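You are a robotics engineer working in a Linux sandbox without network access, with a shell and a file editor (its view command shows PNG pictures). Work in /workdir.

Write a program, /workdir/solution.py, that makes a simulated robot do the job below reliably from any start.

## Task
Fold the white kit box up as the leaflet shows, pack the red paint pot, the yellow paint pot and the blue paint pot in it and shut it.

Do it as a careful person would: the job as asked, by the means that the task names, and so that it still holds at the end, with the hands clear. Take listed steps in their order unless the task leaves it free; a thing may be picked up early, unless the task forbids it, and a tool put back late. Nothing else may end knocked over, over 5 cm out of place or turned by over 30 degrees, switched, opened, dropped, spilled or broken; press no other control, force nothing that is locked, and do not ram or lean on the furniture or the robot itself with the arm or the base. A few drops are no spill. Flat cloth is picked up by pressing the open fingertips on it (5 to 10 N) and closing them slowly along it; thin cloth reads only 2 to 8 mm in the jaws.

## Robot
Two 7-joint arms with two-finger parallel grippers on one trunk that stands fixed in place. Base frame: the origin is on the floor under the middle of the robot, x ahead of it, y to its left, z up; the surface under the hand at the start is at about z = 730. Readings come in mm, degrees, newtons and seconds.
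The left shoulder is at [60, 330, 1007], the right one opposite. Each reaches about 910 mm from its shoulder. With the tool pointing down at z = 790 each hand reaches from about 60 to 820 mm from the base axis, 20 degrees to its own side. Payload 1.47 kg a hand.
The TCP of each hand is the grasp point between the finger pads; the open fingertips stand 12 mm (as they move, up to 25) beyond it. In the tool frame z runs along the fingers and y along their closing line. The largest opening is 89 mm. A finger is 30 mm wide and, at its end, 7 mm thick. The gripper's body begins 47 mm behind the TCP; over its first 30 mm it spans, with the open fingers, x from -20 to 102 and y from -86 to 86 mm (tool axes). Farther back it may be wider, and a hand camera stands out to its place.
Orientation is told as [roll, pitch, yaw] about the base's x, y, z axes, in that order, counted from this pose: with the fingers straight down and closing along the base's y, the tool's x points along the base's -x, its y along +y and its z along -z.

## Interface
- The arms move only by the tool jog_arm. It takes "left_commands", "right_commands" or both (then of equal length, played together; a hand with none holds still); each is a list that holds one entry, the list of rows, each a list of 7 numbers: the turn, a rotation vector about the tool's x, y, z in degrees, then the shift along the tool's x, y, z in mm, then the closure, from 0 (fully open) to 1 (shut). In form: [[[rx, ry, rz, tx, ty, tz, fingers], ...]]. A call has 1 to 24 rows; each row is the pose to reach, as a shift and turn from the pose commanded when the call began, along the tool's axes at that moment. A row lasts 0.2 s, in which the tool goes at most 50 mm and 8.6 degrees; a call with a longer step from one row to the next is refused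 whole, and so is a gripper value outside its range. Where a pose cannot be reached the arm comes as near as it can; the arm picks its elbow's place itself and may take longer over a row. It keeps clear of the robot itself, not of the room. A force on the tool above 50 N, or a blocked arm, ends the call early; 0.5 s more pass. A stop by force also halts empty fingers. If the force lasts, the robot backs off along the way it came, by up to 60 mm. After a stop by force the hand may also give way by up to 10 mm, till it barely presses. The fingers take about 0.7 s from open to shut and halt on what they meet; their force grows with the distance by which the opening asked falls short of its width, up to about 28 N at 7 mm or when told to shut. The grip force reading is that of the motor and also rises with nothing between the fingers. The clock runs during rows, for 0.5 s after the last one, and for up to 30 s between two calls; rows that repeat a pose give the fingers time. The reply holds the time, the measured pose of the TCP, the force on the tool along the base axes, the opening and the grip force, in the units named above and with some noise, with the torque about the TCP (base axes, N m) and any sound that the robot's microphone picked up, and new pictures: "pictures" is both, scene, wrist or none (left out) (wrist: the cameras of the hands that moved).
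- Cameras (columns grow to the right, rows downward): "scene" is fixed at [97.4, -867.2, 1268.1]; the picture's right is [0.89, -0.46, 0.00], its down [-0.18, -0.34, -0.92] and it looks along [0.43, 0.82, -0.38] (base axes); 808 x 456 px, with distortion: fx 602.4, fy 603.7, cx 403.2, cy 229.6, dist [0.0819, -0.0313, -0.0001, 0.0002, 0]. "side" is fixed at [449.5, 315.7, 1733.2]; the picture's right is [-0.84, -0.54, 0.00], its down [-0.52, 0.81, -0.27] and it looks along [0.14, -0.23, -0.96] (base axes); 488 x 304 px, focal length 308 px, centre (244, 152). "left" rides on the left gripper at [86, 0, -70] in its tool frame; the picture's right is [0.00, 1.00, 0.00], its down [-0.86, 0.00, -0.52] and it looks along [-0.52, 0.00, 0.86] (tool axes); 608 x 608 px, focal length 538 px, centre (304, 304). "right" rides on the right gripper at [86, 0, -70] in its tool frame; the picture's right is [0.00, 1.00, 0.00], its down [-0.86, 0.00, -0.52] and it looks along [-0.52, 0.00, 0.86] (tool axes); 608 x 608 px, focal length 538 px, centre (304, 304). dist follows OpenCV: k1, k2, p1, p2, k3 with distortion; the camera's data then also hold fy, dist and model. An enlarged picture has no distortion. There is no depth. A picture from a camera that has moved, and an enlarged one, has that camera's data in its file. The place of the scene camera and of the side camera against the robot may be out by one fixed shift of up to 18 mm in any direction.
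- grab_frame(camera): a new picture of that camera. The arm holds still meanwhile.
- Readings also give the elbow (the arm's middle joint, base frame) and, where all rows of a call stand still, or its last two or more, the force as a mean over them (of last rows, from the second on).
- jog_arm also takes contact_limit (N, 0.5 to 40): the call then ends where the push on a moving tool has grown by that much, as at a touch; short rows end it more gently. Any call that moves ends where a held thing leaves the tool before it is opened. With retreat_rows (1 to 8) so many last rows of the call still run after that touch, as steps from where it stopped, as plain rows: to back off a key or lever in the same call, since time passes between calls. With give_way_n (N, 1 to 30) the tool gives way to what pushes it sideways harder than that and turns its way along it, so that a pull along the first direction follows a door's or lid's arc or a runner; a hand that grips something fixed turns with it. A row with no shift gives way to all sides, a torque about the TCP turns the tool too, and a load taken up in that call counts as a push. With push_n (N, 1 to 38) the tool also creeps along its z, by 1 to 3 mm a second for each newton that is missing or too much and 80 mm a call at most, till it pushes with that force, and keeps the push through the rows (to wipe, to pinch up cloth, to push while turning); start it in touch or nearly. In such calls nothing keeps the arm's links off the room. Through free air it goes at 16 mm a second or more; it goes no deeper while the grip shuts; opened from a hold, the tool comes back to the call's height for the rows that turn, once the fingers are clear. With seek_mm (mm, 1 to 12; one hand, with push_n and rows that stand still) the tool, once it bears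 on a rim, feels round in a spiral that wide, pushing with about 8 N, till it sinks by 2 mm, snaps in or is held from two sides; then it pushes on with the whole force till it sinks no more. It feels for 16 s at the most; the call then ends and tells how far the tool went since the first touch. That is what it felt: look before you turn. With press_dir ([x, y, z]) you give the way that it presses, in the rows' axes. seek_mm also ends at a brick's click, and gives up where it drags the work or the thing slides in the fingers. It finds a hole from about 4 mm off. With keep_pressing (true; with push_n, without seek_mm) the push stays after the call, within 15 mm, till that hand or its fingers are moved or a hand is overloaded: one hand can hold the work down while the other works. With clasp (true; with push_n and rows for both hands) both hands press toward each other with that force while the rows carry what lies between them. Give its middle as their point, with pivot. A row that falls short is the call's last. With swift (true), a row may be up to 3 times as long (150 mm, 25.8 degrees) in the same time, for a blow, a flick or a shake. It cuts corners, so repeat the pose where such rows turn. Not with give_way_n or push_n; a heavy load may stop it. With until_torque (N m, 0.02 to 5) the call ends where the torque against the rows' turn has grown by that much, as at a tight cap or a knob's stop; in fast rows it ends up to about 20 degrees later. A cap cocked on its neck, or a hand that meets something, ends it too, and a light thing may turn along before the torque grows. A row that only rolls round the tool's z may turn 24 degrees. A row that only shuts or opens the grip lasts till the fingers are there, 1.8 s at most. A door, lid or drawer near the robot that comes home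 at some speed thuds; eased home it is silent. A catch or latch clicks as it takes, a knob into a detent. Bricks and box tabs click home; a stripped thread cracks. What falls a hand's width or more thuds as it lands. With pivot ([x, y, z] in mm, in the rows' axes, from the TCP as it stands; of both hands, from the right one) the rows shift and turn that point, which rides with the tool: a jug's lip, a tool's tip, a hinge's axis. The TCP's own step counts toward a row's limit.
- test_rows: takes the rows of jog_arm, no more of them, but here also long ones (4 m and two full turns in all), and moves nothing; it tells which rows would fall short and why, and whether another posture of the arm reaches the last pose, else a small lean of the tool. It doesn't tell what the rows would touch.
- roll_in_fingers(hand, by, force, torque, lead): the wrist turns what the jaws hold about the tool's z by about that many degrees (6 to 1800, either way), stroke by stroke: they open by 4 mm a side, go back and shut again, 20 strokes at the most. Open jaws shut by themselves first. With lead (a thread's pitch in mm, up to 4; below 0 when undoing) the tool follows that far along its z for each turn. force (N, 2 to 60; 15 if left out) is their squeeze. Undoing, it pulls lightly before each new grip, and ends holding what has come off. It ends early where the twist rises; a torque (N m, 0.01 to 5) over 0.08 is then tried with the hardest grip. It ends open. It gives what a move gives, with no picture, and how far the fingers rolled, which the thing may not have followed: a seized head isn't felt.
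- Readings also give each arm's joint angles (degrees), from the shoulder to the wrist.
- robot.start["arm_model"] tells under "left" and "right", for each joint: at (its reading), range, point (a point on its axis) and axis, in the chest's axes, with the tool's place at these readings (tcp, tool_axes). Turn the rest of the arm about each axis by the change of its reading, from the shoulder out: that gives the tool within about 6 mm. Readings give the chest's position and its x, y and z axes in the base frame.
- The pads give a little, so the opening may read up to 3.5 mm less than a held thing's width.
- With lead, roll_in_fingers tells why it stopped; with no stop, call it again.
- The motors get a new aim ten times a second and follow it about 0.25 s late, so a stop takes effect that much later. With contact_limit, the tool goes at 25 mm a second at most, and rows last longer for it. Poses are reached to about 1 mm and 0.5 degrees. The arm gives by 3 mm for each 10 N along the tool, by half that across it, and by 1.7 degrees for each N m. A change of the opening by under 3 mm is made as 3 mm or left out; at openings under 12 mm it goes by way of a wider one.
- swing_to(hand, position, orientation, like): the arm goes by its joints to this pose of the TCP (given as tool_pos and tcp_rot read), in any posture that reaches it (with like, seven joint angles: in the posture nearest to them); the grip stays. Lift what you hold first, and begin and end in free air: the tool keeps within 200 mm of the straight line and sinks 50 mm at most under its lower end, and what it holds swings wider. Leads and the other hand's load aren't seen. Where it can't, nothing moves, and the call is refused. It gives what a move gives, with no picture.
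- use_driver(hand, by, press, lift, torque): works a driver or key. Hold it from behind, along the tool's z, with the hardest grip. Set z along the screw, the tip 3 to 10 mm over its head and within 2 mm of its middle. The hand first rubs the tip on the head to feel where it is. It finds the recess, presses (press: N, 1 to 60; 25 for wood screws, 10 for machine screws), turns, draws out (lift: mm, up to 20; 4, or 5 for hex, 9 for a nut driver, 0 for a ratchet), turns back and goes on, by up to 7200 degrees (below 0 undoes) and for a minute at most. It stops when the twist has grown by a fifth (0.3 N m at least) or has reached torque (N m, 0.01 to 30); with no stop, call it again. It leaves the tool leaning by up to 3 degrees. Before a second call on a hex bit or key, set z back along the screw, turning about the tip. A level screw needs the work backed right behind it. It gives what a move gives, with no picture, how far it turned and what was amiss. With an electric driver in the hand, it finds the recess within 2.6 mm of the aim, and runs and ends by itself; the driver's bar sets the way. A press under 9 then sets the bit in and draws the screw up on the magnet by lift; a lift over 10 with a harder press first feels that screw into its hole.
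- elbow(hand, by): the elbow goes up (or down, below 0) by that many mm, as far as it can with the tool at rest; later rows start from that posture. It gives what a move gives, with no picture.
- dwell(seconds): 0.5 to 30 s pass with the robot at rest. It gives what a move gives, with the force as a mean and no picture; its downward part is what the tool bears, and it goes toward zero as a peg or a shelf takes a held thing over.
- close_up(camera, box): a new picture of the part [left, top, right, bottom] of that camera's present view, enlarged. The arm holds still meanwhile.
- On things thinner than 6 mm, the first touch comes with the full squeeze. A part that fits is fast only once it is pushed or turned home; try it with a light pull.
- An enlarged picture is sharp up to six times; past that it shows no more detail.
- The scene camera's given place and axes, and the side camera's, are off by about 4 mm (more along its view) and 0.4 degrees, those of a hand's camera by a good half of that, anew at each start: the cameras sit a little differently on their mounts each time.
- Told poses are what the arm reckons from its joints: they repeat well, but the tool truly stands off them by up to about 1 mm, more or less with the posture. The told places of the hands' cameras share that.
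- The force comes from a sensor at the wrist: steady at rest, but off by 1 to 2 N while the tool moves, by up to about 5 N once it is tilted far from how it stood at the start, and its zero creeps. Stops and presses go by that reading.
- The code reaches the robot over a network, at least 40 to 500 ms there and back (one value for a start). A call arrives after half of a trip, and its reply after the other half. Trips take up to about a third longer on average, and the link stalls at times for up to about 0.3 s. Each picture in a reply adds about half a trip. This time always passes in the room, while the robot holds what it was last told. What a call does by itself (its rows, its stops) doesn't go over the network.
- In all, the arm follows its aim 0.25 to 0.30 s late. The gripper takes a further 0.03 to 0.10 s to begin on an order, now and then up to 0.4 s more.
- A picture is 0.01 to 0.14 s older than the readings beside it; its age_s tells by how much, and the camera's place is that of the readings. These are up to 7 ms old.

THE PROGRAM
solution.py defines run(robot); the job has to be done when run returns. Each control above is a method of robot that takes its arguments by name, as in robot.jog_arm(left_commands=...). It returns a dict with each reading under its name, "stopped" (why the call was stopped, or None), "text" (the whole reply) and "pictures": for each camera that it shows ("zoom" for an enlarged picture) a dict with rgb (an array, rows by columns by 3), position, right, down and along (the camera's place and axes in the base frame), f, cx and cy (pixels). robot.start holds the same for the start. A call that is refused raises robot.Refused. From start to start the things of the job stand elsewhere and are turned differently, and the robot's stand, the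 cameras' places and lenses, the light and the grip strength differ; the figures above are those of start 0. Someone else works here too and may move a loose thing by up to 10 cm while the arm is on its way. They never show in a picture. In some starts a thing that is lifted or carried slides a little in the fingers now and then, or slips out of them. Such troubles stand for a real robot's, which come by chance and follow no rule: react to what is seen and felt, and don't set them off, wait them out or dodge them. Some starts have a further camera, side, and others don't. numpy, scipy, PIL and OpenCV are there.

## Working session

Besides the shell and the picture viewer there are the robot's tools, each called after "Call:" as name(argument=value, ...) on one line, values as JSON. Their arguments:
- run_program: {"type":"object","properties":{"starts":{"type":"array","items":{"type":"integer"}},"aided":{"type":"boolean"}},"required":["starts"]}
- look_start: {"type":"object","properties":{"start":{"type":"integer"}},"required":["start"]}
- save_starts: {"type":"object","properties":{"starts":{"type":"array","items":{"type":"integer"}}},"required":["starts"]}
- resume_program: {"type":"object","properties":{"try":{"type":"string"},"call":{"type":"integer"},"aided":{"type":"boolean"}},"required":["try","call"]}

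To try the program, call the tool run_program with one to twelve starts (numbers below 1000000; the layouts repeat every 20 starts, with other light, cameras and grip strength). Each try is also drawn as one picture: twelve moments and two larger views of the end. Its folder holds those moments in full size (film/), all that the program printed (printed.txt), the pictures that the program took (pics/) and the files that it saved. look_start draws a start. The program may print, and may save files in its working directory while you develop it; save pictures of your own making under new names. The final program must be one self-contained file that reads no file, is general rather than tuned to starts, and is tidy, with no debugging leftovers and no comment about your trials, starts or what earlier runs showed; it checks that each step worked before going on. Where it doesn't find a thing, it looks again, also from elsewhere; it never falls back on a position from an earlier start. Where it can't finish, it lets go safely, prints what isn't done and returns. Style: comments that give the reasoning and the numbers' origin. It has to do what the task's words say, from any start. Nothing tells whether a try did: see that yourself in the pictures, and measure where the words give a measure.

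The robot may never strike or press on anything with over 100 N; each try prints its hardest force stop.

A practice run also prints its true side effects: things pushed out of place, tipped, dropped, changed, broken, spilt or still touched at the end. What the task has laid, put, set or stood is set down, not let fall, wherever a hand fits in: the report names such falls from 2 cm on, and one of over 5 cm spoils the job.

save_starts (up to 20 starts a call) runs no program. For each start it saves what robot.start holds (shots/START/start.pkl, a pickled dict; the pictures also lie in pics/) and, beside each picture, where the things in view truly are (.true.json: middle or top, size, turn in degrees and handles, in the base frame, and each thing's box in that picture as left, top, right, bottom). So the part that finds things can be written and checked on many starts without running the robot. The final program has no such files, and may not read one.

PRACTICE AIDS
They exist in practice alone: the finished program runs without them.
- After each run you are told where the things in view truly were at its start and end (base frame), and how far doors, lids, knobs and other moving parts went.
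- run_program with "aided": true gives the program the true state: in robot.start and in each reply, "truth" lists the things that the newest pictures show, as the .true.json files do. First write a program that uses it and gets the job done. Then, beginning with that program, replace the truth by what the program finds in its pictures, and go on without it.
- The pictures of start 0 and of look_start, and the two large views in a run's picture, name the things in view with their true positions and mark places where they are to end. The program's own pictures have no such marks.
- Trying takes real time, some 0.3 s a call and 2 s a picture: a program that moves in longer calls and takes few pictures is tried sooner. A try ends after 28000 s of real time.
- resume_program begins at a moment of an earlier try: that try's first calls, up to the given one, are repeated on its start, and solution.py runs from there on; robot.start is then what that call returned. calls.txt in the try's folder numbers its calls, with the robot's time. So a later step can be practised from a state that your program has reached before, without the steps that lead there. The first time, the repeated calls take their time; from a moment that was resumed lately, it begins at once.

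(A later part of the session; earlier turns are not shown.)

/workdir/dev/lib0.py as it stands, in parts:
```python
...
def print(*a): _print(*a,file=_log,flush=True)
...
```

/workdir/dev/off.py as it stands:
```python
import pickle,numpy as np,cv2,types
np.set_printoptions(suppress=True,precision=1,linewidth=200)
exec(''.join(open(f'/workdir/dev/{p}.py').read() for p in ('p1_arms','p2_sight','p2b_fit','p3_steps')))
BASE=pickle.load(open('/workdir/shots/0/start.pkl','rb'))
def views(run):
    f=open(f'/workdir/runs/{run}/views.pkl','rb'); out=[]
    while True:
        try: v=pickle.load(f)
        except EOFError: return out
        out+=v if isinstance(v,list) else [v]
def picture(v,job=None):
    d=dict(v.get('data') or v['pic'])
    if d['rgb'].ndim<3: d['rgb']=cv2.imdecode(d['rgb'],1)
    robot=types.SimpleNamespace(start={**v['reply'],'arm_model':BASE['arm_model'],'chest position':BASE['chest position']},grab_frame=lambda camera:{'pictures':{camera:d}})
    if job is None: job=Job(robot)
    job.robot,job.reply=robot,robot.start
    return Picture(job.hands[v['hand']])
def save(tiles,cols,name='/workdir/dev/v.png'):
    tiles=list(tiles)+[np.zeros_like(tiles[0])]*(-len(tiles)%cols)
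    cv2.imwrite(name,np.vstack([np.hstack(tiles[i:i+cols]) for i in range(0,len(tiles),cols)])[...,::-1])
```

View /workdir/runs/038_start3/film.png

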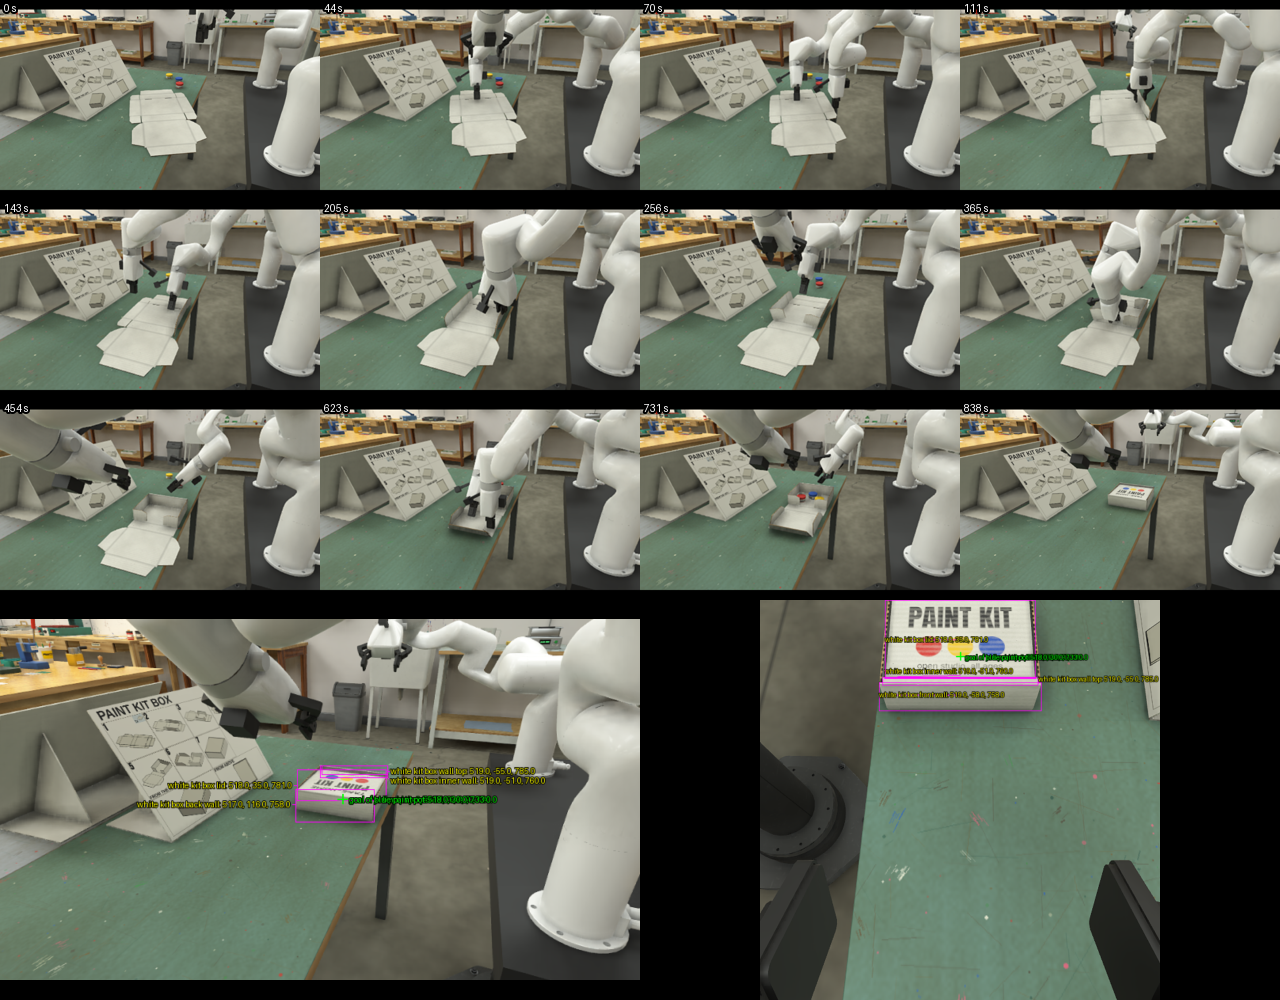

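```bash
cd /workdir && awk '/STEP 8/{p=1} p' runs/038_start16/log.txt | cut -c1-190 | tail -24; grep -B12 -A8 TROUBLE runs/038_start3/log.txt | cut -c1-150; cd dev; python3 - <<'E'
from off import *
V=views('038_start3')
for v in V:
    if 'blue' in v['step']: print(v['call'],v['who'],v['pots'].get('blue'))
V=views('038_start16'); print(V[-1]['reply']['left_joint angles'],[ (v['call'],np.round(v['reply']['left_joint angles'])) for v in V[-5:]]); print(BASE['arm_model']['left']['range'])
E
ls ../runs | head -5; ls ../runs/00[1-3]*/pics | head -20
```

```text
 218 l press_tabs_home<fold_front [ 35.5 -85.3  27.7] F [ 0.7  3.4 -0.1] w 9.5 q [163 -52  37] 
 219 l press_tabs_home<fold_front [ 35.7 -85.3  22.8] F [-1.2  3.6  9.2] w 9.5 q [162 -53  37] 
 220 l press_tabs_home<fold_front [ 35.2 -85.4  20.5] F [ 1.6  3.1 11.6] w 9.2 q [162 -53  37] 
 221 l press_tabs_home<fold_front [ 34.7 -85.5  19. ] F [ 0.9  3.  23.3] w 9.2 q [162 -52  37] 
 222 l press_tabs_home<fold_front [ 34.8 -85.7  17.5] F [-0.4  3.7 26.5] w 9.2 q [162 -52  37] 
  NOTE heard: click, click
 223 l press_tabs_home<fold_front [ 34.7 -85.4  16.8] F [ 0.   4.9 34.4] w 9.5 q [162 -52  38] 
 224 l press_tabs_home<fold_front [ 34.2 -85.3  18.7] F [ 1.5  2.2 -0.2] w 9.5 q [162 -52  37] 
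 225 l unpinch<press_tabs_home [ 35.1 -83.4  22.4] F [-0.4 -0.3  0. ] w 29.9 q [162 -53  37] 
 226 l unpinch<press_tabs_home [ 34.8 -82.6  87.1] F [0. 0. 0.] w 29.9 q [167 -38  23] 
 227 l watch<fold_front [   0.3 -141.5  281.6] F [-0.4 -0.3 -0.1] w 88.7 q [ 89 -78  73] 
LOOK 228 (464.0,187.0,0.8) NS=89 FS=89 NBE=92 FBE=90 NFE=90 FFE=90 FW=90 WT=80 IW=99 err [-0.6  1.3] -0.2 FW:90 NS:88 FS:89 
 229 r unpress<release [ 0.  52.8 16.3] F [1.9 0.1 0.5] w 0.0 q [113  16  -1] 
 230 r release<fold_front [-0.5 52.7 91.7] F [1.6 0.  0.5] w 0.0 q [114  24   8] 
STEP 9 fold up the lid's flap call 230 t 507.5
 231 r watch<approach [ -0.5 354.9 283.2] F [2.6 0.2 0.8] w 88.7 q [ 129   74 -116] 
  NOTE left hand out of reach, approached as far as the arm can: row 12 (row 12: joint 1, 7 at its end (1 is at the shoulder); short by 7.0 mm and 2.0 degrees)
 232 l approach<hold [ -1.6 153.3 100.7] F [-0.3 -0.2  0.1] w 7.7 q [102 -38 175] 
TROUBLE the left hand cannot reach its place
STEP 9 fold up the lid's flap call 232 t 515.7
  NOTE left hand out of reach, approached as far as the arm can: row 1 (row 1: joint 1, 7 at its end (1 is at the shoulder); short by 15.0 mm and 4.0 degrees)
 233 l approach<hold [ -1.6 156.1 100.1] F [-0.2 -0.2 -0.1] w 0.0 q [102 -38 174] 
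TROUBLE the left hand cannot reach its place
FAILED fold up the lid's flap
LOOK 327 (519.0,28.0,1.0) NS=89 FS=89 NBE=89 FBE=93 NFE=90 FFE=90 FW=90 WT=78 IW=101 NW=98 FWG=97 LF=55 err [-0.4  0.1] 0.0 
 328 r set_down<pack [-47.4  27.7  81.5] F [ 0.   0.4 -0.7] w 45.1 q [ 101   67 -106] 
 329 r set_down<pack [-47.9  27.3   9.3] F [-0.3  0.7  0.3] w 45.1 q [ 102   60 -103] 
 330 r set_down<pack [-47.6  27.1   9.3] F [-0.2  0.6  0.2] w 45.1 q [ 102   60 -103] 
 331 r set_down<pack [-47.4  26.8   9.4] F [ 0.2  0.5 -0.1] w 57.6 q [ 102   60 -103] 
 332 r set_down<pack [-46.9  26.8  93.9] F [0.  0.5 0.1] w 57.6 q [ 101   67 -106] 
 333 r set_down<pack [-47.   28.   94.9] F [ 0.3  0.4 -0.3] w 88.9 q [ 101   67 -106] 
STEP 14 pack the blue pot call 334 t 685.5
 335 r hover_over<pack [  32.  -272.8   96.7] F [-0.1  0.8  0.2] w 88.9 q [ 116   63 -133] 
 337 r pick_pot<pack [  33.  -274.6   64.9] F [0.3 0.3 0.1] w 66.0 q [ 116   61 -132] 
 338 r pick_pot<pack [  32.9 -274.5   10.4] F [ 0.3  0.5 -0.4] w 66.0 q [ 116   56 -128] 
 339 r pick_pot<pack [  33.2 -274.8    9.6] F [ 0.4  0.5 -0.1] w 29.9 q [ 116   57 -129] 
TROUBLE the fingers have missed the blue pot
 340 r let_go<<module> [  33.6 -274.1   80.3] F [ 0.2  0.4 -0.1] w 29.9 q [ 116   63 -133] 
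STEP 14 pack the blue pot call 340 t 695.6
 341 r hover_over<pack [  33.3 -274.1   96.2] F [ 0.3  0.5 -0.3] w 88.9 q [ 115   64 -132] 
 343 r overlook<find_pots [   8.1 -237.1  506.1] F [-0.7  0.4 -0.1] w 88.9 q [ 71  97 -65] 
 345 r hover_over<pack [  18.7 -178.5   95.6] F [ 0.5  0.2 -0.1] w 88.9 q [ 113   63 -134] 
 347 r pick_pot<pack [  17.2 -178.1   64.1] F [0.3 0.9 0.1] w 66.4 q [ 114   60 -133] 
 348 r pick_pot<pack [  17.7 -178.7    9.1] F [ 0.1  0.7 -0.4] w 66.4 q [ 114   56 -130] 
 349 r pick_pot<pack [  17.7 -178.6    9. ] F [ 0.2  0.4 -0.5] w 45.5 q [ 114   56 -130] 
336 hover_over<pack [556.0, -246.0, 744.0]
342 hover_over<pack [539.0, -150.0, 744.0]
344 overlook<find_pots [539.0, -150.0, 744.0]
346 hover_over<pack [539.0, -150.0, 744.0]
352 look<pack [519.0, 6.0, 821.0]
359 pack<f [519.0, 6.0, 747.0]
[131.8, -25.7, -141.4, 89.2, -161.1, -78.2, 73.3] [(183, array([ -6.,  12., -15.,  60.,  36., 116., -98.])), (186, array([  -4.,   -8.,  -14.,  120.,   31.,   81., -117.])), (190, array([  -4.,   -8.,  -14.,  121.,   31.,   81., -117.])), (200, array([ -51.,  -10.,   30.,  120.,   37.,   84., -121.])), (228, array([ 132.,  -26., -141.,   89., -161.,  -78.,   73.]))]
[[-175.0, 175.0], [-116.0, 118.0], [-175.0, 175.0], [-3.0, 181.0], [-175.0, 175.0], [-95.0, 178.0], [-175.0, 175.0]]
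002_start7
003_start9
004_start9
005_start9
006_start9
../runs/002_start7/pics:
000_left.json
000_left.png
000_right.json
000_right.png
000_scene.json
000_scene.png
000_side.json
000_side.png
001_zoom.json
001_zoom.png
002_zoom.json
002_zoom.png
003_zoom.json
003_zoom.png
004_zoom.json
004_zoom.png
005_zoom.json
005_zoom.png
```

```bash
cd /workdir; ls; ls dev; cat dev/opts.py; cat dev/build.sh; wc -l dev/p*.py
```

```text
dev
pics
runs
shots
solution.py
start0
__pycache__
build.sh
core.py
dbg.py
e.py
e_front.py
e_lid0.py
e_wings.py
fallback_038.py
fitk.py
geo.py
geo2.py
h.py
kin.py
last.sh
lib0.py
m_scene0.png
m_scene1.png
m_side0.png
m_side1.png
mont.py
off.py
opts.py
p1_arms.py
p2_sight.py
p2b_fit.py
p3_steps.py
rec.py
sum.sh
t1.py
t2.py
t3.py
t4.py
t5.py
t6.py
t_survey.py
v.png
vis.py
USE_TRUTH=True; RESUME=None; LAST=99; TRIES=2
#!/bin/bash
# build.sh [final]
cd /workdir
if [ "$1" = final ]; then cat dev/p1_arms.py dev/p2_sight.py dev/p2b_fit.py dev/p3_steps.py > solution.py; else cat dev/p1_arms.py dev/p2_sight.py dev/p2b_fit.py dev/p3_steps.py dev/h.py > solution.py; fi
python3 -m pyflakes solution.py 2>/dev/null | head; python3 -c "import ast;ast.parse(open('solution.py').read())"
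  246 dev/p1_arms.py
  210 dev/p2_sight.py
  187 dev/p2b_fit.py
  804 dev/p3_steps.py
 1447 total
```

```bash
cd /workdir; cat dev/p1_arms.py
```

```text
"""Fold the white kit box as its leaflet shows, pack the three paint pots and shut it.

Lengths are in mm, angles in degrees, forces in N.

The blank lies flat, so no flap can be gripped at first. One hand therefore pins the card to the
table while the other prises a flap up by its cut edge. A crease keeps only a little over half of
what it is bent by, so each is bent well past the angle at which it is to stay. The hand cameras
fit a jointed model of the box before and after every step: that finds a box which has been moved,
and shows whether the step has worked.
"""
import re

import cv2
import numpy as np
from scipy.spatial.transform import Rotation

TABLE = 730.0                                   # height of the table top, as the task gives it
UP = np.array([0.0, 0.0, 1.0])


class Trouble(Exception):
    """A step has not worked."""


def turn(axis, degrees):
    axis = np.asarray(axis, float)
    return Rotation.from_rotvec(axis / np.linalg.norm(axis) * np.radians(degrees)).as_matrix()


def cos(degrees):
    return np.cos(np.radians(degrees))


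def sin(degrees):
    return np.sin(np.radians(degrees))


# --------------------------------------------------------------------------------------- the arms

DOWN_POSE = np.diag([-1.0, 1.0, -1.0])          # the tool's axes at roll, pitch and yaw 0
OPENING = 88.9                                  # what the open fingers read
HALF_WIDE, HALF_THICK = 15.3, 6.0               # the two shut fingertips together, along tool x and y
TCP_TO_WRIST = 247.0                            # from the arm model, as are the next two
WRIST_OFFSET, WRIST_REACH = 76.0, 625.0         # the reach stops some 15 mm short of a straight arm
LENS = np.array([86.0, 0.0, -70.0])             # a hand camera's place and line of sight, in tool axes
SIGHT = np.array([-0.5174, 0.0, 0.8557])
SIGHT_SLANT = 31.2                              # the angle between that line and the fingers
# Fitted to how far the tool yields when it presses on the table (N mm per radian).
JOINT_SPRINGS = 1e3 * np.array([2500.0, 1200.0, 750.0, 750.0, 2500.0, 2500.0, 2500.0])


def tip_length(width):
    """How far the fingertips stand beyond the TCP: they swing on links 55 mm long."""
    return np.sqrt(55.0 ** 2 - (width / 2 - 9.3) ** 2) - 29.7


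class Hand:
    """One arm. A pose is (the middle between the fingertips, the tool's axes, the opening)."""

    def __init__(self, job, name):
        self.job, self.name = job, name
        self.side = 1 if name == "left" else -1
        self.shoulder = np.array([60.0, 330.0 * self.side, 1007.0])
        self.model = job.robot.start["arm_model"][name]
        self.width = float(np.clip(self.read("width"), 0.0, OPENING))
        self.mount = np.zeros(6)                # the camera's error on its mount: shift, turn
        self.unloaded = None                    # while it presses: where it would just hover
        self.carrying = False
        self.sync()

    def read(self, what):
        return np.array(self.job.reply[f"{self.name}_{what}"], float)

    def force(self):
        return self.read("wrist_force")

    def measured(self):
        rotation = Rotation.from_euler("xyz", self.read("tcp_rot"), degrees=True).as_matrix()
        return self.read("tool_pos"), rotation @ DOWN_POSE

    def sync(self):
        """Rows count from the commanded pose; after a stop that is the measured one."""
        self.tcp, self.axes = self.measured()

    def tip(self):
        tcp, axes = self.measured()
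        return tcp + axes[:, 2] * tip_length(self.width)

    def aim(self):
        return self.tcp + self.axes[:, 2] * tip_length(self.width)

    def links(self):
        """A point on each joint's axis, the axes' directions and the tip, from the arm model."""
        rotation, offset, points, directions = np.eye(3), np.zeros(3), [], []
        for point, axis, at, now in zip(self.model["point"], self.model["axis"], self.model["at"],
                                        self.read("joint angles")):
            points.append(rotation @ point + offset)
            directions.append(rotation @ axis)
            step = turn(directions[-1], now - at)
            rotation, offset = step @ rotation, step @ (offset - points[-1]) + points[-1]
        tip = rotation @ (self.model["tcp"] + np.array(self.model["tool_axes"][2]) * tip_length(self.width))
        chest = np.array(self.job.robot.start["chest position"])
        return np.array(points) + chest, np.array(directions), tip + offset + chest

    def give(self):
        """How far the tip yields to a force (mm per N, base axes): joints and tool are springs."""
        points, directions, tip = self.links()
        levers = np.cross(directions, tip - points)
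        return levers.T @ (levers / JOINT_SPRINGS[:, None]) + self.axes @ np.diag([0.17, 0.17, 0.3]) @ self.axes.T

    def lean_and_yaw(self, axes):
        """Split an orientation, counting the yaw the way round that the last joint can turn."""
        across = np.cross(-UP, axes[:, 2])
        lean = across / np.sinc(np.arccos(np.clip(-axes[2, 2], -1.0, 1.0)) / np.pi)
        upright = Rotation.from_rotvec(-lean).as_matrix() @ axes
        yaw = np.degrees(np.arctan2(-upright[0, 1], upright[1, 1]))
        return lean, self.side * ((self.side * yaw + 30.0) % 360.0 - 30.0)

    def spread(self, way, step):
        """One pose for each row: at most `step` apart, and 7.4 degrees, so a call turns under 180."""
        rows, tcp, width = [], self.tcp, self.width
        lean, yaw = self.lean_and_yaw(self.axes)
        for tip, axes, to_width in way:
            to_tcp = tip - axes[:, 2] * tip_length(to_width)
            to_lean, to_yaw = self.lean_and_yaw(axes)
            angle = np.degrees(np.linalg.norm(to_lean - lean)) + abs(to_yaw - yaw)
            count = max(1, int(np.ceil(max(np.linalg.norm(to_tcp - tcp) / step, angle / 7.4))))
            for share in np.arange(1, count + 1) / count:
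                rotation = Rotation.from_rotvec(lean + share * (to_lean - lean)).as_matrix()
                rows.append((tcp + share * (to_tcp - tcp),
                             rotation @ turn(UP, yaw + share * (to_yaw - yaw)) @ DOWN_POSE,
                             width + share * (to_width - width)))
            tcp, lean, yaw, width = to_tcp, to_lean, to_yaw, to_width
        return rows

    def go(self, way, step=30.0, settle=0, touch=None):
        """Pass through these poses, `step` mm a row, and stand for `settle` rows at the last.

        With `touch` (N) the move ends at a contact and returns True. Any stop slackens both arms,
        so that is of no use while the other hand presses."""
        poses = self.spread(way, step)
        poses += poses[-1:] * settle
        while poses:
            part, poses = poses[:24], poses[24:]
            rows = [[*np.degrees(Rotation.from_matrix(self.axes.T @ axes).as_rotvec()).tolist(),
                     *(self.axes.T @ (tcp - self.tcp)).tolist(), float(np.clip(1 - width / OPENING, 0, 1))]
                    for tcp, axes, width in part]
            limit = {"contact_limit": touch} if touch else {}
            reply = self.job.call("jog_arm", **{f"{self.name}_commands": [rows]}, pictures="none", **limit)
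            self.tcp, self.axes, self.width = part[-1]
            if reply["stopped"]:
                other = self.job.hands["right" if self.side > 0 else "left"]
                pressing = other.aim(), other.axes, other.width
                self.sync()
                other.sync()
                if "left the tool" not in reply["stopped"]:
                    if touch:
                        return True
                    raise Trouble(f"the {self.name} arm stopped: {reply['stopped']}")
                if self.carrying:
                    raise Trouble(f"what the {self.name} hand held has slipped from it")
                # Card that springs away from half-open fingers counts as lost too: that is no harm.
                if other.unloaded is not None:
                    other.go([pressing], 8.0, settle=1)
                rest = part[int(re.search(r"row (\d+)", reply["stopped"])[1]) - 1:] + poses
                self.width = rest[0][2]
                poses = self.spread([(tcp + axes[:, 2] * tip_length(width), axes, width) for tcp, axes, width in rest], step)
            elif "out of reach" in reply["text"]:
                self.sync()
                raise Trouble(f"the {self.name} hand cannot reach its place")
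        return False

    def shift(self, by, step=30.0, **options):
        return self.go([(self.aim() + by, self.axes, self.width)], step, **options)

    def grip(self, width, to_carry=False):
        """Open or shut the fingers with their tips kept in place."""
        self.carrying = False
        self.go([(self.aim(), self.axes, width)], settle=4)
        self.carrying = to_carry

    def travel(self, tip, axes, width, settle=0):
        """Go to a pose in free air, first rising over the box's walls."""
        here = self.aim()
        rise = [(here + (TABLE + 95.0 - here[2]) * UP, self.axes, self.width)] if here[2] < TABLE + 85.0 else []
        self.go(rise + [(tip, axes, width)], 45.0, settle)

    def lean_to_reach(self, points, axes, wrist=(0.0, 0.0, -TCP_TO_WRIST - 24.5)):
        """Lean the tool toward its shoulder until the wrist is within reach at all these points."""
        for lean in np.arange(0.0, 41.0, 2.0):
            leant = turn(np.cross(UP, self.shoulder - points[0]), lean) @ axes
            arms = np.array(points) + leant @ wrist - self.shoulder
            along = arms @ leant[:, 2]
            if np.hypot(np.sqrt((arms ** 2).sum(1) - along ** 2) - WRIST_OFFSET, along).max() < WRIST_REACH:
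                break
        return leant

    def face(self, target, axes, distance):
        """Aim the camera at a point from that distance, with the fingers open and out of the picture."""
        tcp = -distance * SIGHT - LENS
        axes = self.lean_to_reach([target], axes, tcp - [0.0, 0.0, TCP_TO_WRIST])
        tip = target + axes @ (tcp + [0.0, 0.0, tip_length(OPENING)])
        if np.linalg.norm(tip - self.aim()) > 25.0 or not np.allclose(axes, self.axes, atol=0.1):
            self.travel(tip, axes, OPENING, settle=2)

    def press(self, wanted):
        """From 4 mm over the card, press until the tool feels this force."""
        free = self.force()
        self.unloaded = self.aim()
        self.shift(-6.5 * UP, 3.5, settle=1)
        for _ in range(7):
            felt = self.force() - free
            missing = wanted - felt
            if abs(missing[2]) < 0.12 * wanted[2] + 0.8 and np.hypot(*missing[:2]) < 2.5:
                return
            self.shift(-self.give() @ missing if felt[2] > 1.5 else -2.5 * UP, 5.0, settle=1)
        if (self.force() - free)[2] < 0.7 * wanted[2]:
            raise Trouble("the card gives way under the holding hand")

    def unpress(self):
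        """Take the load off the way it was put on, so that the fingers do not drag the card."""
        if self.unloaded is not None:
            spot, self.unloaded = self.unloaded, None
            self.go([(spot, self.axes, self.width), (spot + 8.0 * UP, self.axes, self.width)], 5.0)


class Place:
    """Axes on the table: u points away from the robot, v toward the working hand's side, z up.

    For the right hand they are mirrored, so one description of a move serves either hand."""

    def __init__(self, job, centre, yaw, side):
        self.origin, self.side = np.array([centre[0], centre[1], TABLE]), side
        self.axes = turn(UP, yaw) @ np.diag([1.0, side, 1.0])
        self.u, self.v = self.axes[:, 0], self.axes[:, 1]
        self.worker, self.holder = (job.hands[name] for name in ("left", "right")[::side])

    def point(self, u, v, z=0.0):
        return self.origin + self.axes @ np.array([u, v, z], float)

    def tool(self, yaw, lean_v=0.0, lean_u=0.0):
        """Yaw 0 has the camera toward the robot, 90 toward -v; leans tip the wrist toward +v and +u."""
        rotation = turn([0, 1, 0], lean_u) @ turn([1, 0, 0], -lean_v) @ turn(UP, yaw)
        return self.axes @ rotation @ DOWN_POSE @ np.diag([1.0, self.side, 1.0])
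```

```bash
cd /workdir; cat dev/p2_sight.py
```

```text
# ---------------------------------------------------------------------------------------- the box

# The blank as measured in pictures, from the middle of its base: u across, v toward the lid.
CARD = 2.7
SIDE_U, WALL_V, EAR_V = 96.5, 86.5, 83.2        # creases of the sides, of the two walls, of the ears
WALL_HIGH, WALL_TOP, INNER_WALL = 53.1, 7.0, 51.4
WING_U, LID_LONG = 91.9, 163.7
LID_V = WALL_V + WALL_HIGH
FLAP_V = LID_V + LID_LONG
SIGNS = {"near": -1, "far": 1}                  # along u, as the robot sees the box


def blank_panels():
    """name: (parent, a point on its crease, the way it points when flat, its flat outline)."""
    def across(half, v, to_half, to_v):
        return [(half, v), (to_half, to_v), (-to_half, to_v), (-half, v)]

    top_v, inner_v = -LID_V, -LID_V - WALL_TOP
    edge_v = inner_v - INNER_WALL
    panels = {
        "base": (None, (0, 0), (0, 1), across(SIDE_U, -WALL_V, SIDE_U, WALL_V)),
        "front wall": ("base", (0, -WALL_V), (0, -1), across(97, -WALL_V, 97, top_v)),
        "wall top": ("front wall", (0, top_v), (0, -1), across(95, top_v, 93, inner_v)),
        "inner wall": ("wall top", (0, inner_v), (0, -1), across(93, inner_v, 90, edge_v)),
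        "back wall": ("base", (0, WALL_V), (0, 1), across(96, WALL_V, 96, LID_V)),
        "lid": ("back wall", (0, LID_V), (0, 1), across(WING_U, LID_V, WING_U, FLAP_V)),
        "flap": ("lid", (0, FLAP_V), (0, 1), across(86.5, FLAP_V, 75, 349)),
    }
    ear = np.array([(99.5, EAR_V), (147.5, EAR_V), (147.5, 124), (137.3, 143.5), (99.5, 143.5)])
    wing = np.array([(WING_U, 146.5), (100.7, 148.7), (109, 153.7), (118, 163.3), (127.3, 177.7),
                     (136.5, 195.3), (136.5, 279.5), (WING_U, 297.3)])
    side = np.array([(SIDE_U, -EAR_V), (149.5, -EAR_V), (149.5, EAR_V), (SIDE_U, EAR_V)])
    tab = np.array([(35, edge_v), (70, edge_v), (68, -201), (37, -201)])
    for which, sign in SIGNS.items():
        panels[f"{which} side"] = ("base", (sign * SIDE_U, 0), (sign, 0), side * [sign, 1])
        panels[f"{which} back ear"] = (f"{which} side", (0, EAR_V), (0, 1), ear * [sign, 1])
        panels[f"{which} front ear"] = (f"{which} side", (0, -EAR_V), (0, -1), ear * [sign, -1])
        panels[f"{which} wing"] = ("lid", (sign * WING_U, 0), (sign, 0), wing * [sign, 1])
        panels[f"{which} tab"] = ("inner wall", (0, edge_v), (0, -1), tab * [sign, 1])
    return panels


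PANELS = blank_panels()


class Box:
    """Where the box stands and how far each crease is folded. The lid lies toward y * side."""

    def __init__(self, centre, yaw, side, angles=None):
        self.centre, self.yaw, self.side = np.array(centre, float), float(yaw), side
        self.angles = dict(angles or dict.fromkeys(PANELS, 0.0))

    def moved(self, centre, yaw):
        return Box(centre, yaw, self.side, self.angles)

    def bent(self, angles):
        return Box(self.centre, self.yaw, self.side, {**self.angles, **angles})

    def points(self, flat):
        """Points (u, v) of the box's frame on the table."""
        flat = np.asarray(flat, float) * [1, self.side]
        return np.c_[self.centre + flat @ turn(UP, self.yaw)[:2, :2].T, np.full(len(flat), TABLE)]

    def local(self, point):
        return (point[:2] - self.centre) @ turn(UP, self.yaw)[:2, :2] * [1, self.side]

    def slabs(self):
        """Each panel's corners in space: those of its lower face, then those of its upper."""
        frames = {None: (turn(UP, self.yaw) @ np.diag([1.0, self.side, 1.0]), np.append(self.centre, TABLE))}
        slabs = []
        for name, (parent, crease, out, outline) in PANELS.items():
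            rotation, offset = frames[parent]
            fold, pivot = turn((out[1], -out[0], 0), self.angles[name]), np.append(crease, CARD / 2)
            frames[name] = rotation, offset = rotation @ fold, offset + rotation @ (pivot - fold @ pivot)
            slabs.append(np.array([[(u, v, z) for u, v in outline] for z in (0.0, CARD)]) @ rotation.T + offset)
        return slabs

    def distance(self, other):
        """How far the box has gone, a degree counting as 3 mm: that is what it moves the flaps."""
        return np.linalg.norm(self.centre - other.centre) + 3.0 * abs(self.yaw - other.yaw)


# ------------------------------------------------------------------------------------------- sight

CELL = 3.0                                      # the plan of the table: rows run along x, columns along y
PLAN = np.stack(np.meshgrid(np.arange(150.0, 990.0, CELL), np.arange(-570.0, 750.0, CELL), TABLE,
                            indexing="ij"), axis=-1)[:, :, 0]
POT_RADIUS, POT_HIGH = 23.0, 29.0
POTS = ("red", "yellow", "blue")
# Balls (x, y, z, radius in tool axes) that cover a hand from its palm to its wrist, and its camera.
HAND_BALLS = [(0, 28, -45, 36), (0, -28, -45, 36), (0, 0, -80, 58), (-10, 0, -115, 58), (0, 0, -160, 60),
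              (0, 0, -205, 62), (0, 0, -250, 70), (92, 0, -80, 38), (70, 0, -110, 26), (48, 0, -130, 26)]
ARM_RADIUS = 85.0                               # covers the forearm and the upper arm


def cells(points):
    """Column and row on the plan."""
    return ((np.asarray(points)[..., :2] - PLAN[0, 0, :2]) / CELL)[..., ::-1]


def fill(shape, outlines):
    """A mask of the convex hulls of these sets of (column, row)."""
    mask = np.zeros(shape, np.uint8)
    for outline in outlines:
        cv2.fillConvexPoly(mask, cv2.convexHull(np.round(outline * 16).astype(np.int32)), 1, shift=4)
    return mask


def clearance(free):
    """For each cell of the plan, how far it is from the nearest that is not free."""
    return CELL * cv2.distanceTransform(free.astype(np.uint8), cv2.DIST_L2, 5)


class Picture:
    """What a hand's camera sees now, and which pixels the robot itself hides."""

    def __init__(self, hand):
        data = hand.job.robot.grab_frame(camera=hand.name)["pictures"][hand.name]
        self.hand, self.rgb = hand, np.asarray(data["rgb"], np.float32)
        self.position = np.array(data["position"], float)
        self.axes = np.array([data["right"], data["down"], data["along"]], float)
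        self.focal, self.middle = data["f"], np.array([data["cx"], data["cy"]]) - 0.5
        rays = self.rays(np.mgrid[1.5:self.rgb.shape[1]:4, 1.5:self.rgb.shape[0]:4].T, self.axes)
        rays /= np.linalg.norm(rays, axis=2, keepdims=True)
        centres, radii = (np.array(values) for values in zip(*self.robot_balls()))
        centres -= self.position
        hidden = rays @ centres.T > np.sqrt(np.maximum((centres ** 2).sum(1) - radii ** 2, 1.0))
        self.seen = np.kron(~hidden.any(axis=2), np.ones((4, 4))).astype(np.uint8)

    def robot_balls(self):
        for hand in self.hand.job.hands.values():
            tcp, axes = hand.measured()
            half, length = hand.read("width") / 2, tip_length(hand.read("width"))
            balls = [(x, sign * (half + y), length - z, radius) for sign in (1, -1) for x in (9, -9)
                     for y, z, radius in ((3, 5, 10), (5, 18, 12), (6, 32, 13), (12, 48, 18))]
            if hand is not self.hand:
                balls += HAND_BALLS + [(0, sign * (half + 28), length - 66, 26) for sign in (1, -1)]
                joints = hand.links()[0]
                for a, b in ((joints[1], joints[3]), (joints[3], joints[5])):
                    yield from ((point, ARM_RADIUS) for point in np.linspace(a, b, 8))
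            yield from ((tcp + axes @ ball[:3], ball[3]) for ball in balls)

    def lens(self, mount=None):
        """The camera's place and axes, put right for its error on the mount."""
        mount = self.hand.mount if mount is None else mount
        return self.position + mount[:3] @ self.axes, Rotation.from_rotvec(mount[3:], degrees=True).as_matrix() @ self.axes

    def project(self, points, mount=None):
        position, axes = self.lens(mount)
        local = (points - position) @ axes.T
        return self.middle + self.focal * local[..., :2] / np.maximum(local[..., 2:], 1.0)

    def rays(self, pixels, axes):
        return (np.asarray(pixels) - self.middle) / self.focal @ axes[:2] + axes[2]

    def on_level(self, pixels, height):
        """Where the rays through these pixels meet that height."""
        position, axes = self.lens()
        rays = self.rays(pixels, axes)
        return position + rays * (height - position[2]) / rays[..., 2:]

    def sample(self, image, pixels):
        """The image's values at these pixels (an array of rows); 0 outside it."""
        return cv2.remap(image, pixels.astype(np.float32), None, cv2.INTER_LINEAR)

    def table_top(self):
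        """Where the green top shows. All else is grey or white, whatever the colour cast."""
        red, green, blue = cv2.split(cv2.GaussianBlur(self.rgb, (0, 0), 2.0) + 10.0)
        greenness = np.clip(128.0 + 200.0 * np.log(green / red), 0, 255).astype(np.uint8)
        limit, _ = cv2.threshold(greenness[self.seen > 0], 0, 1, cv2.THRESH_OTSU)
        return ((greenness > limit) & (blue < 1.3 * green) & (self.seen > 0)).astype(np.uint8)

    def pots(self):
        """The pots in view, by their lids: discs of a strong colour and of the right size."""
        red, green, blue = cv2.split(cv2.GaussianBlur(self.rgb, (0, 0), 1.0) + 8.0)
        lids = {"red": (red > 1.6 * green) & (red > 1.4 * blue) & (green < 1.35 * blue),
                "yellow": (red > 1.6 * blue) & (green > 1.55 * blue) & (red < 1.5 * green) & (green > 90),
                "blue": (blue > 1.4 * green) & (blue > 1.8 * red)}
        found = {}
        for colour, mask in lids.items():
            mask = cv2.morphologyEx(mask.astype(np.uint8), cv2.MORPH_OPEN, np.ones((5, 5), np.uint8))
            for outline in cv2.findContours(mask, cv2.RETR_EXTERNAL, cv2.CHAIN_APPROX_NONE)[0]:
                # The lid's coloured rim shows too, so its outline is taken 3 mm under the top.
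                rim = self.on_level(outline[:, 0], TABLE + POT_HIGH - 3.0)[:, :2].astype(np.float32)
                centre, radius = cv2.minEnclosingCircle(rim)
                if 0.85 < radius / POT_RADIUS < 1.3 and cv2.contourArea(rim) > 0.72 * np.pi * radius ** 2:
                    found[colour] = np.append(centre, TABLE)
        return found


class TableTop:
    """The bare part of the table, its near edge, and how far back the leaflet leaves it free."""

    def __init__(self, pictures, box, pots):
        bare = np.max([picture.sample(picture.table_top(), picture.project(PLAN)) for picture in pictures], axis=0)
        bare = cv2.morphologyEx(bare, cv2.MORPH_OPEN, np.ones((3, 3), np.uint8))
        rows = np.flatnonzero(bare.sum(axis=1) * CELL > 200.0)
        if not len(rows):
            raise Trouble("the table is not to be seen")
        self.edge = PLAN[rows[0], 0, 0] - CELL
        bare |= fill(bare.shape, [cells(slab.reshape(-1, 3)) for slab in box.slabs()])
        for pot in pots.values():
            cv2.circle(bare, np.round(cells(pot)).astype(int).tolist(), int(45.0 / CELL), 1, -1)
        bare[:rows[0]] = 0
        self.bare = cv2.morphologyEx(bare, cv2.MORPH_CLOSE, np.ones((7, 7), np.uint8))    # flecks of paint
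        # The hands work behind the box from y = 150 to 330.
        lane = self.bare[rows[0] + int(200.0 / CELL):, (PLAN[0, :, 1] > 150.0) & (PLAN[0, :, 1] < 330.0)]
        self.back = PLAN[rows[0], 0, 0] + 200.0 + CELL * np.cumprod(lane.mean(axis=1) > 0.9).sum()
```

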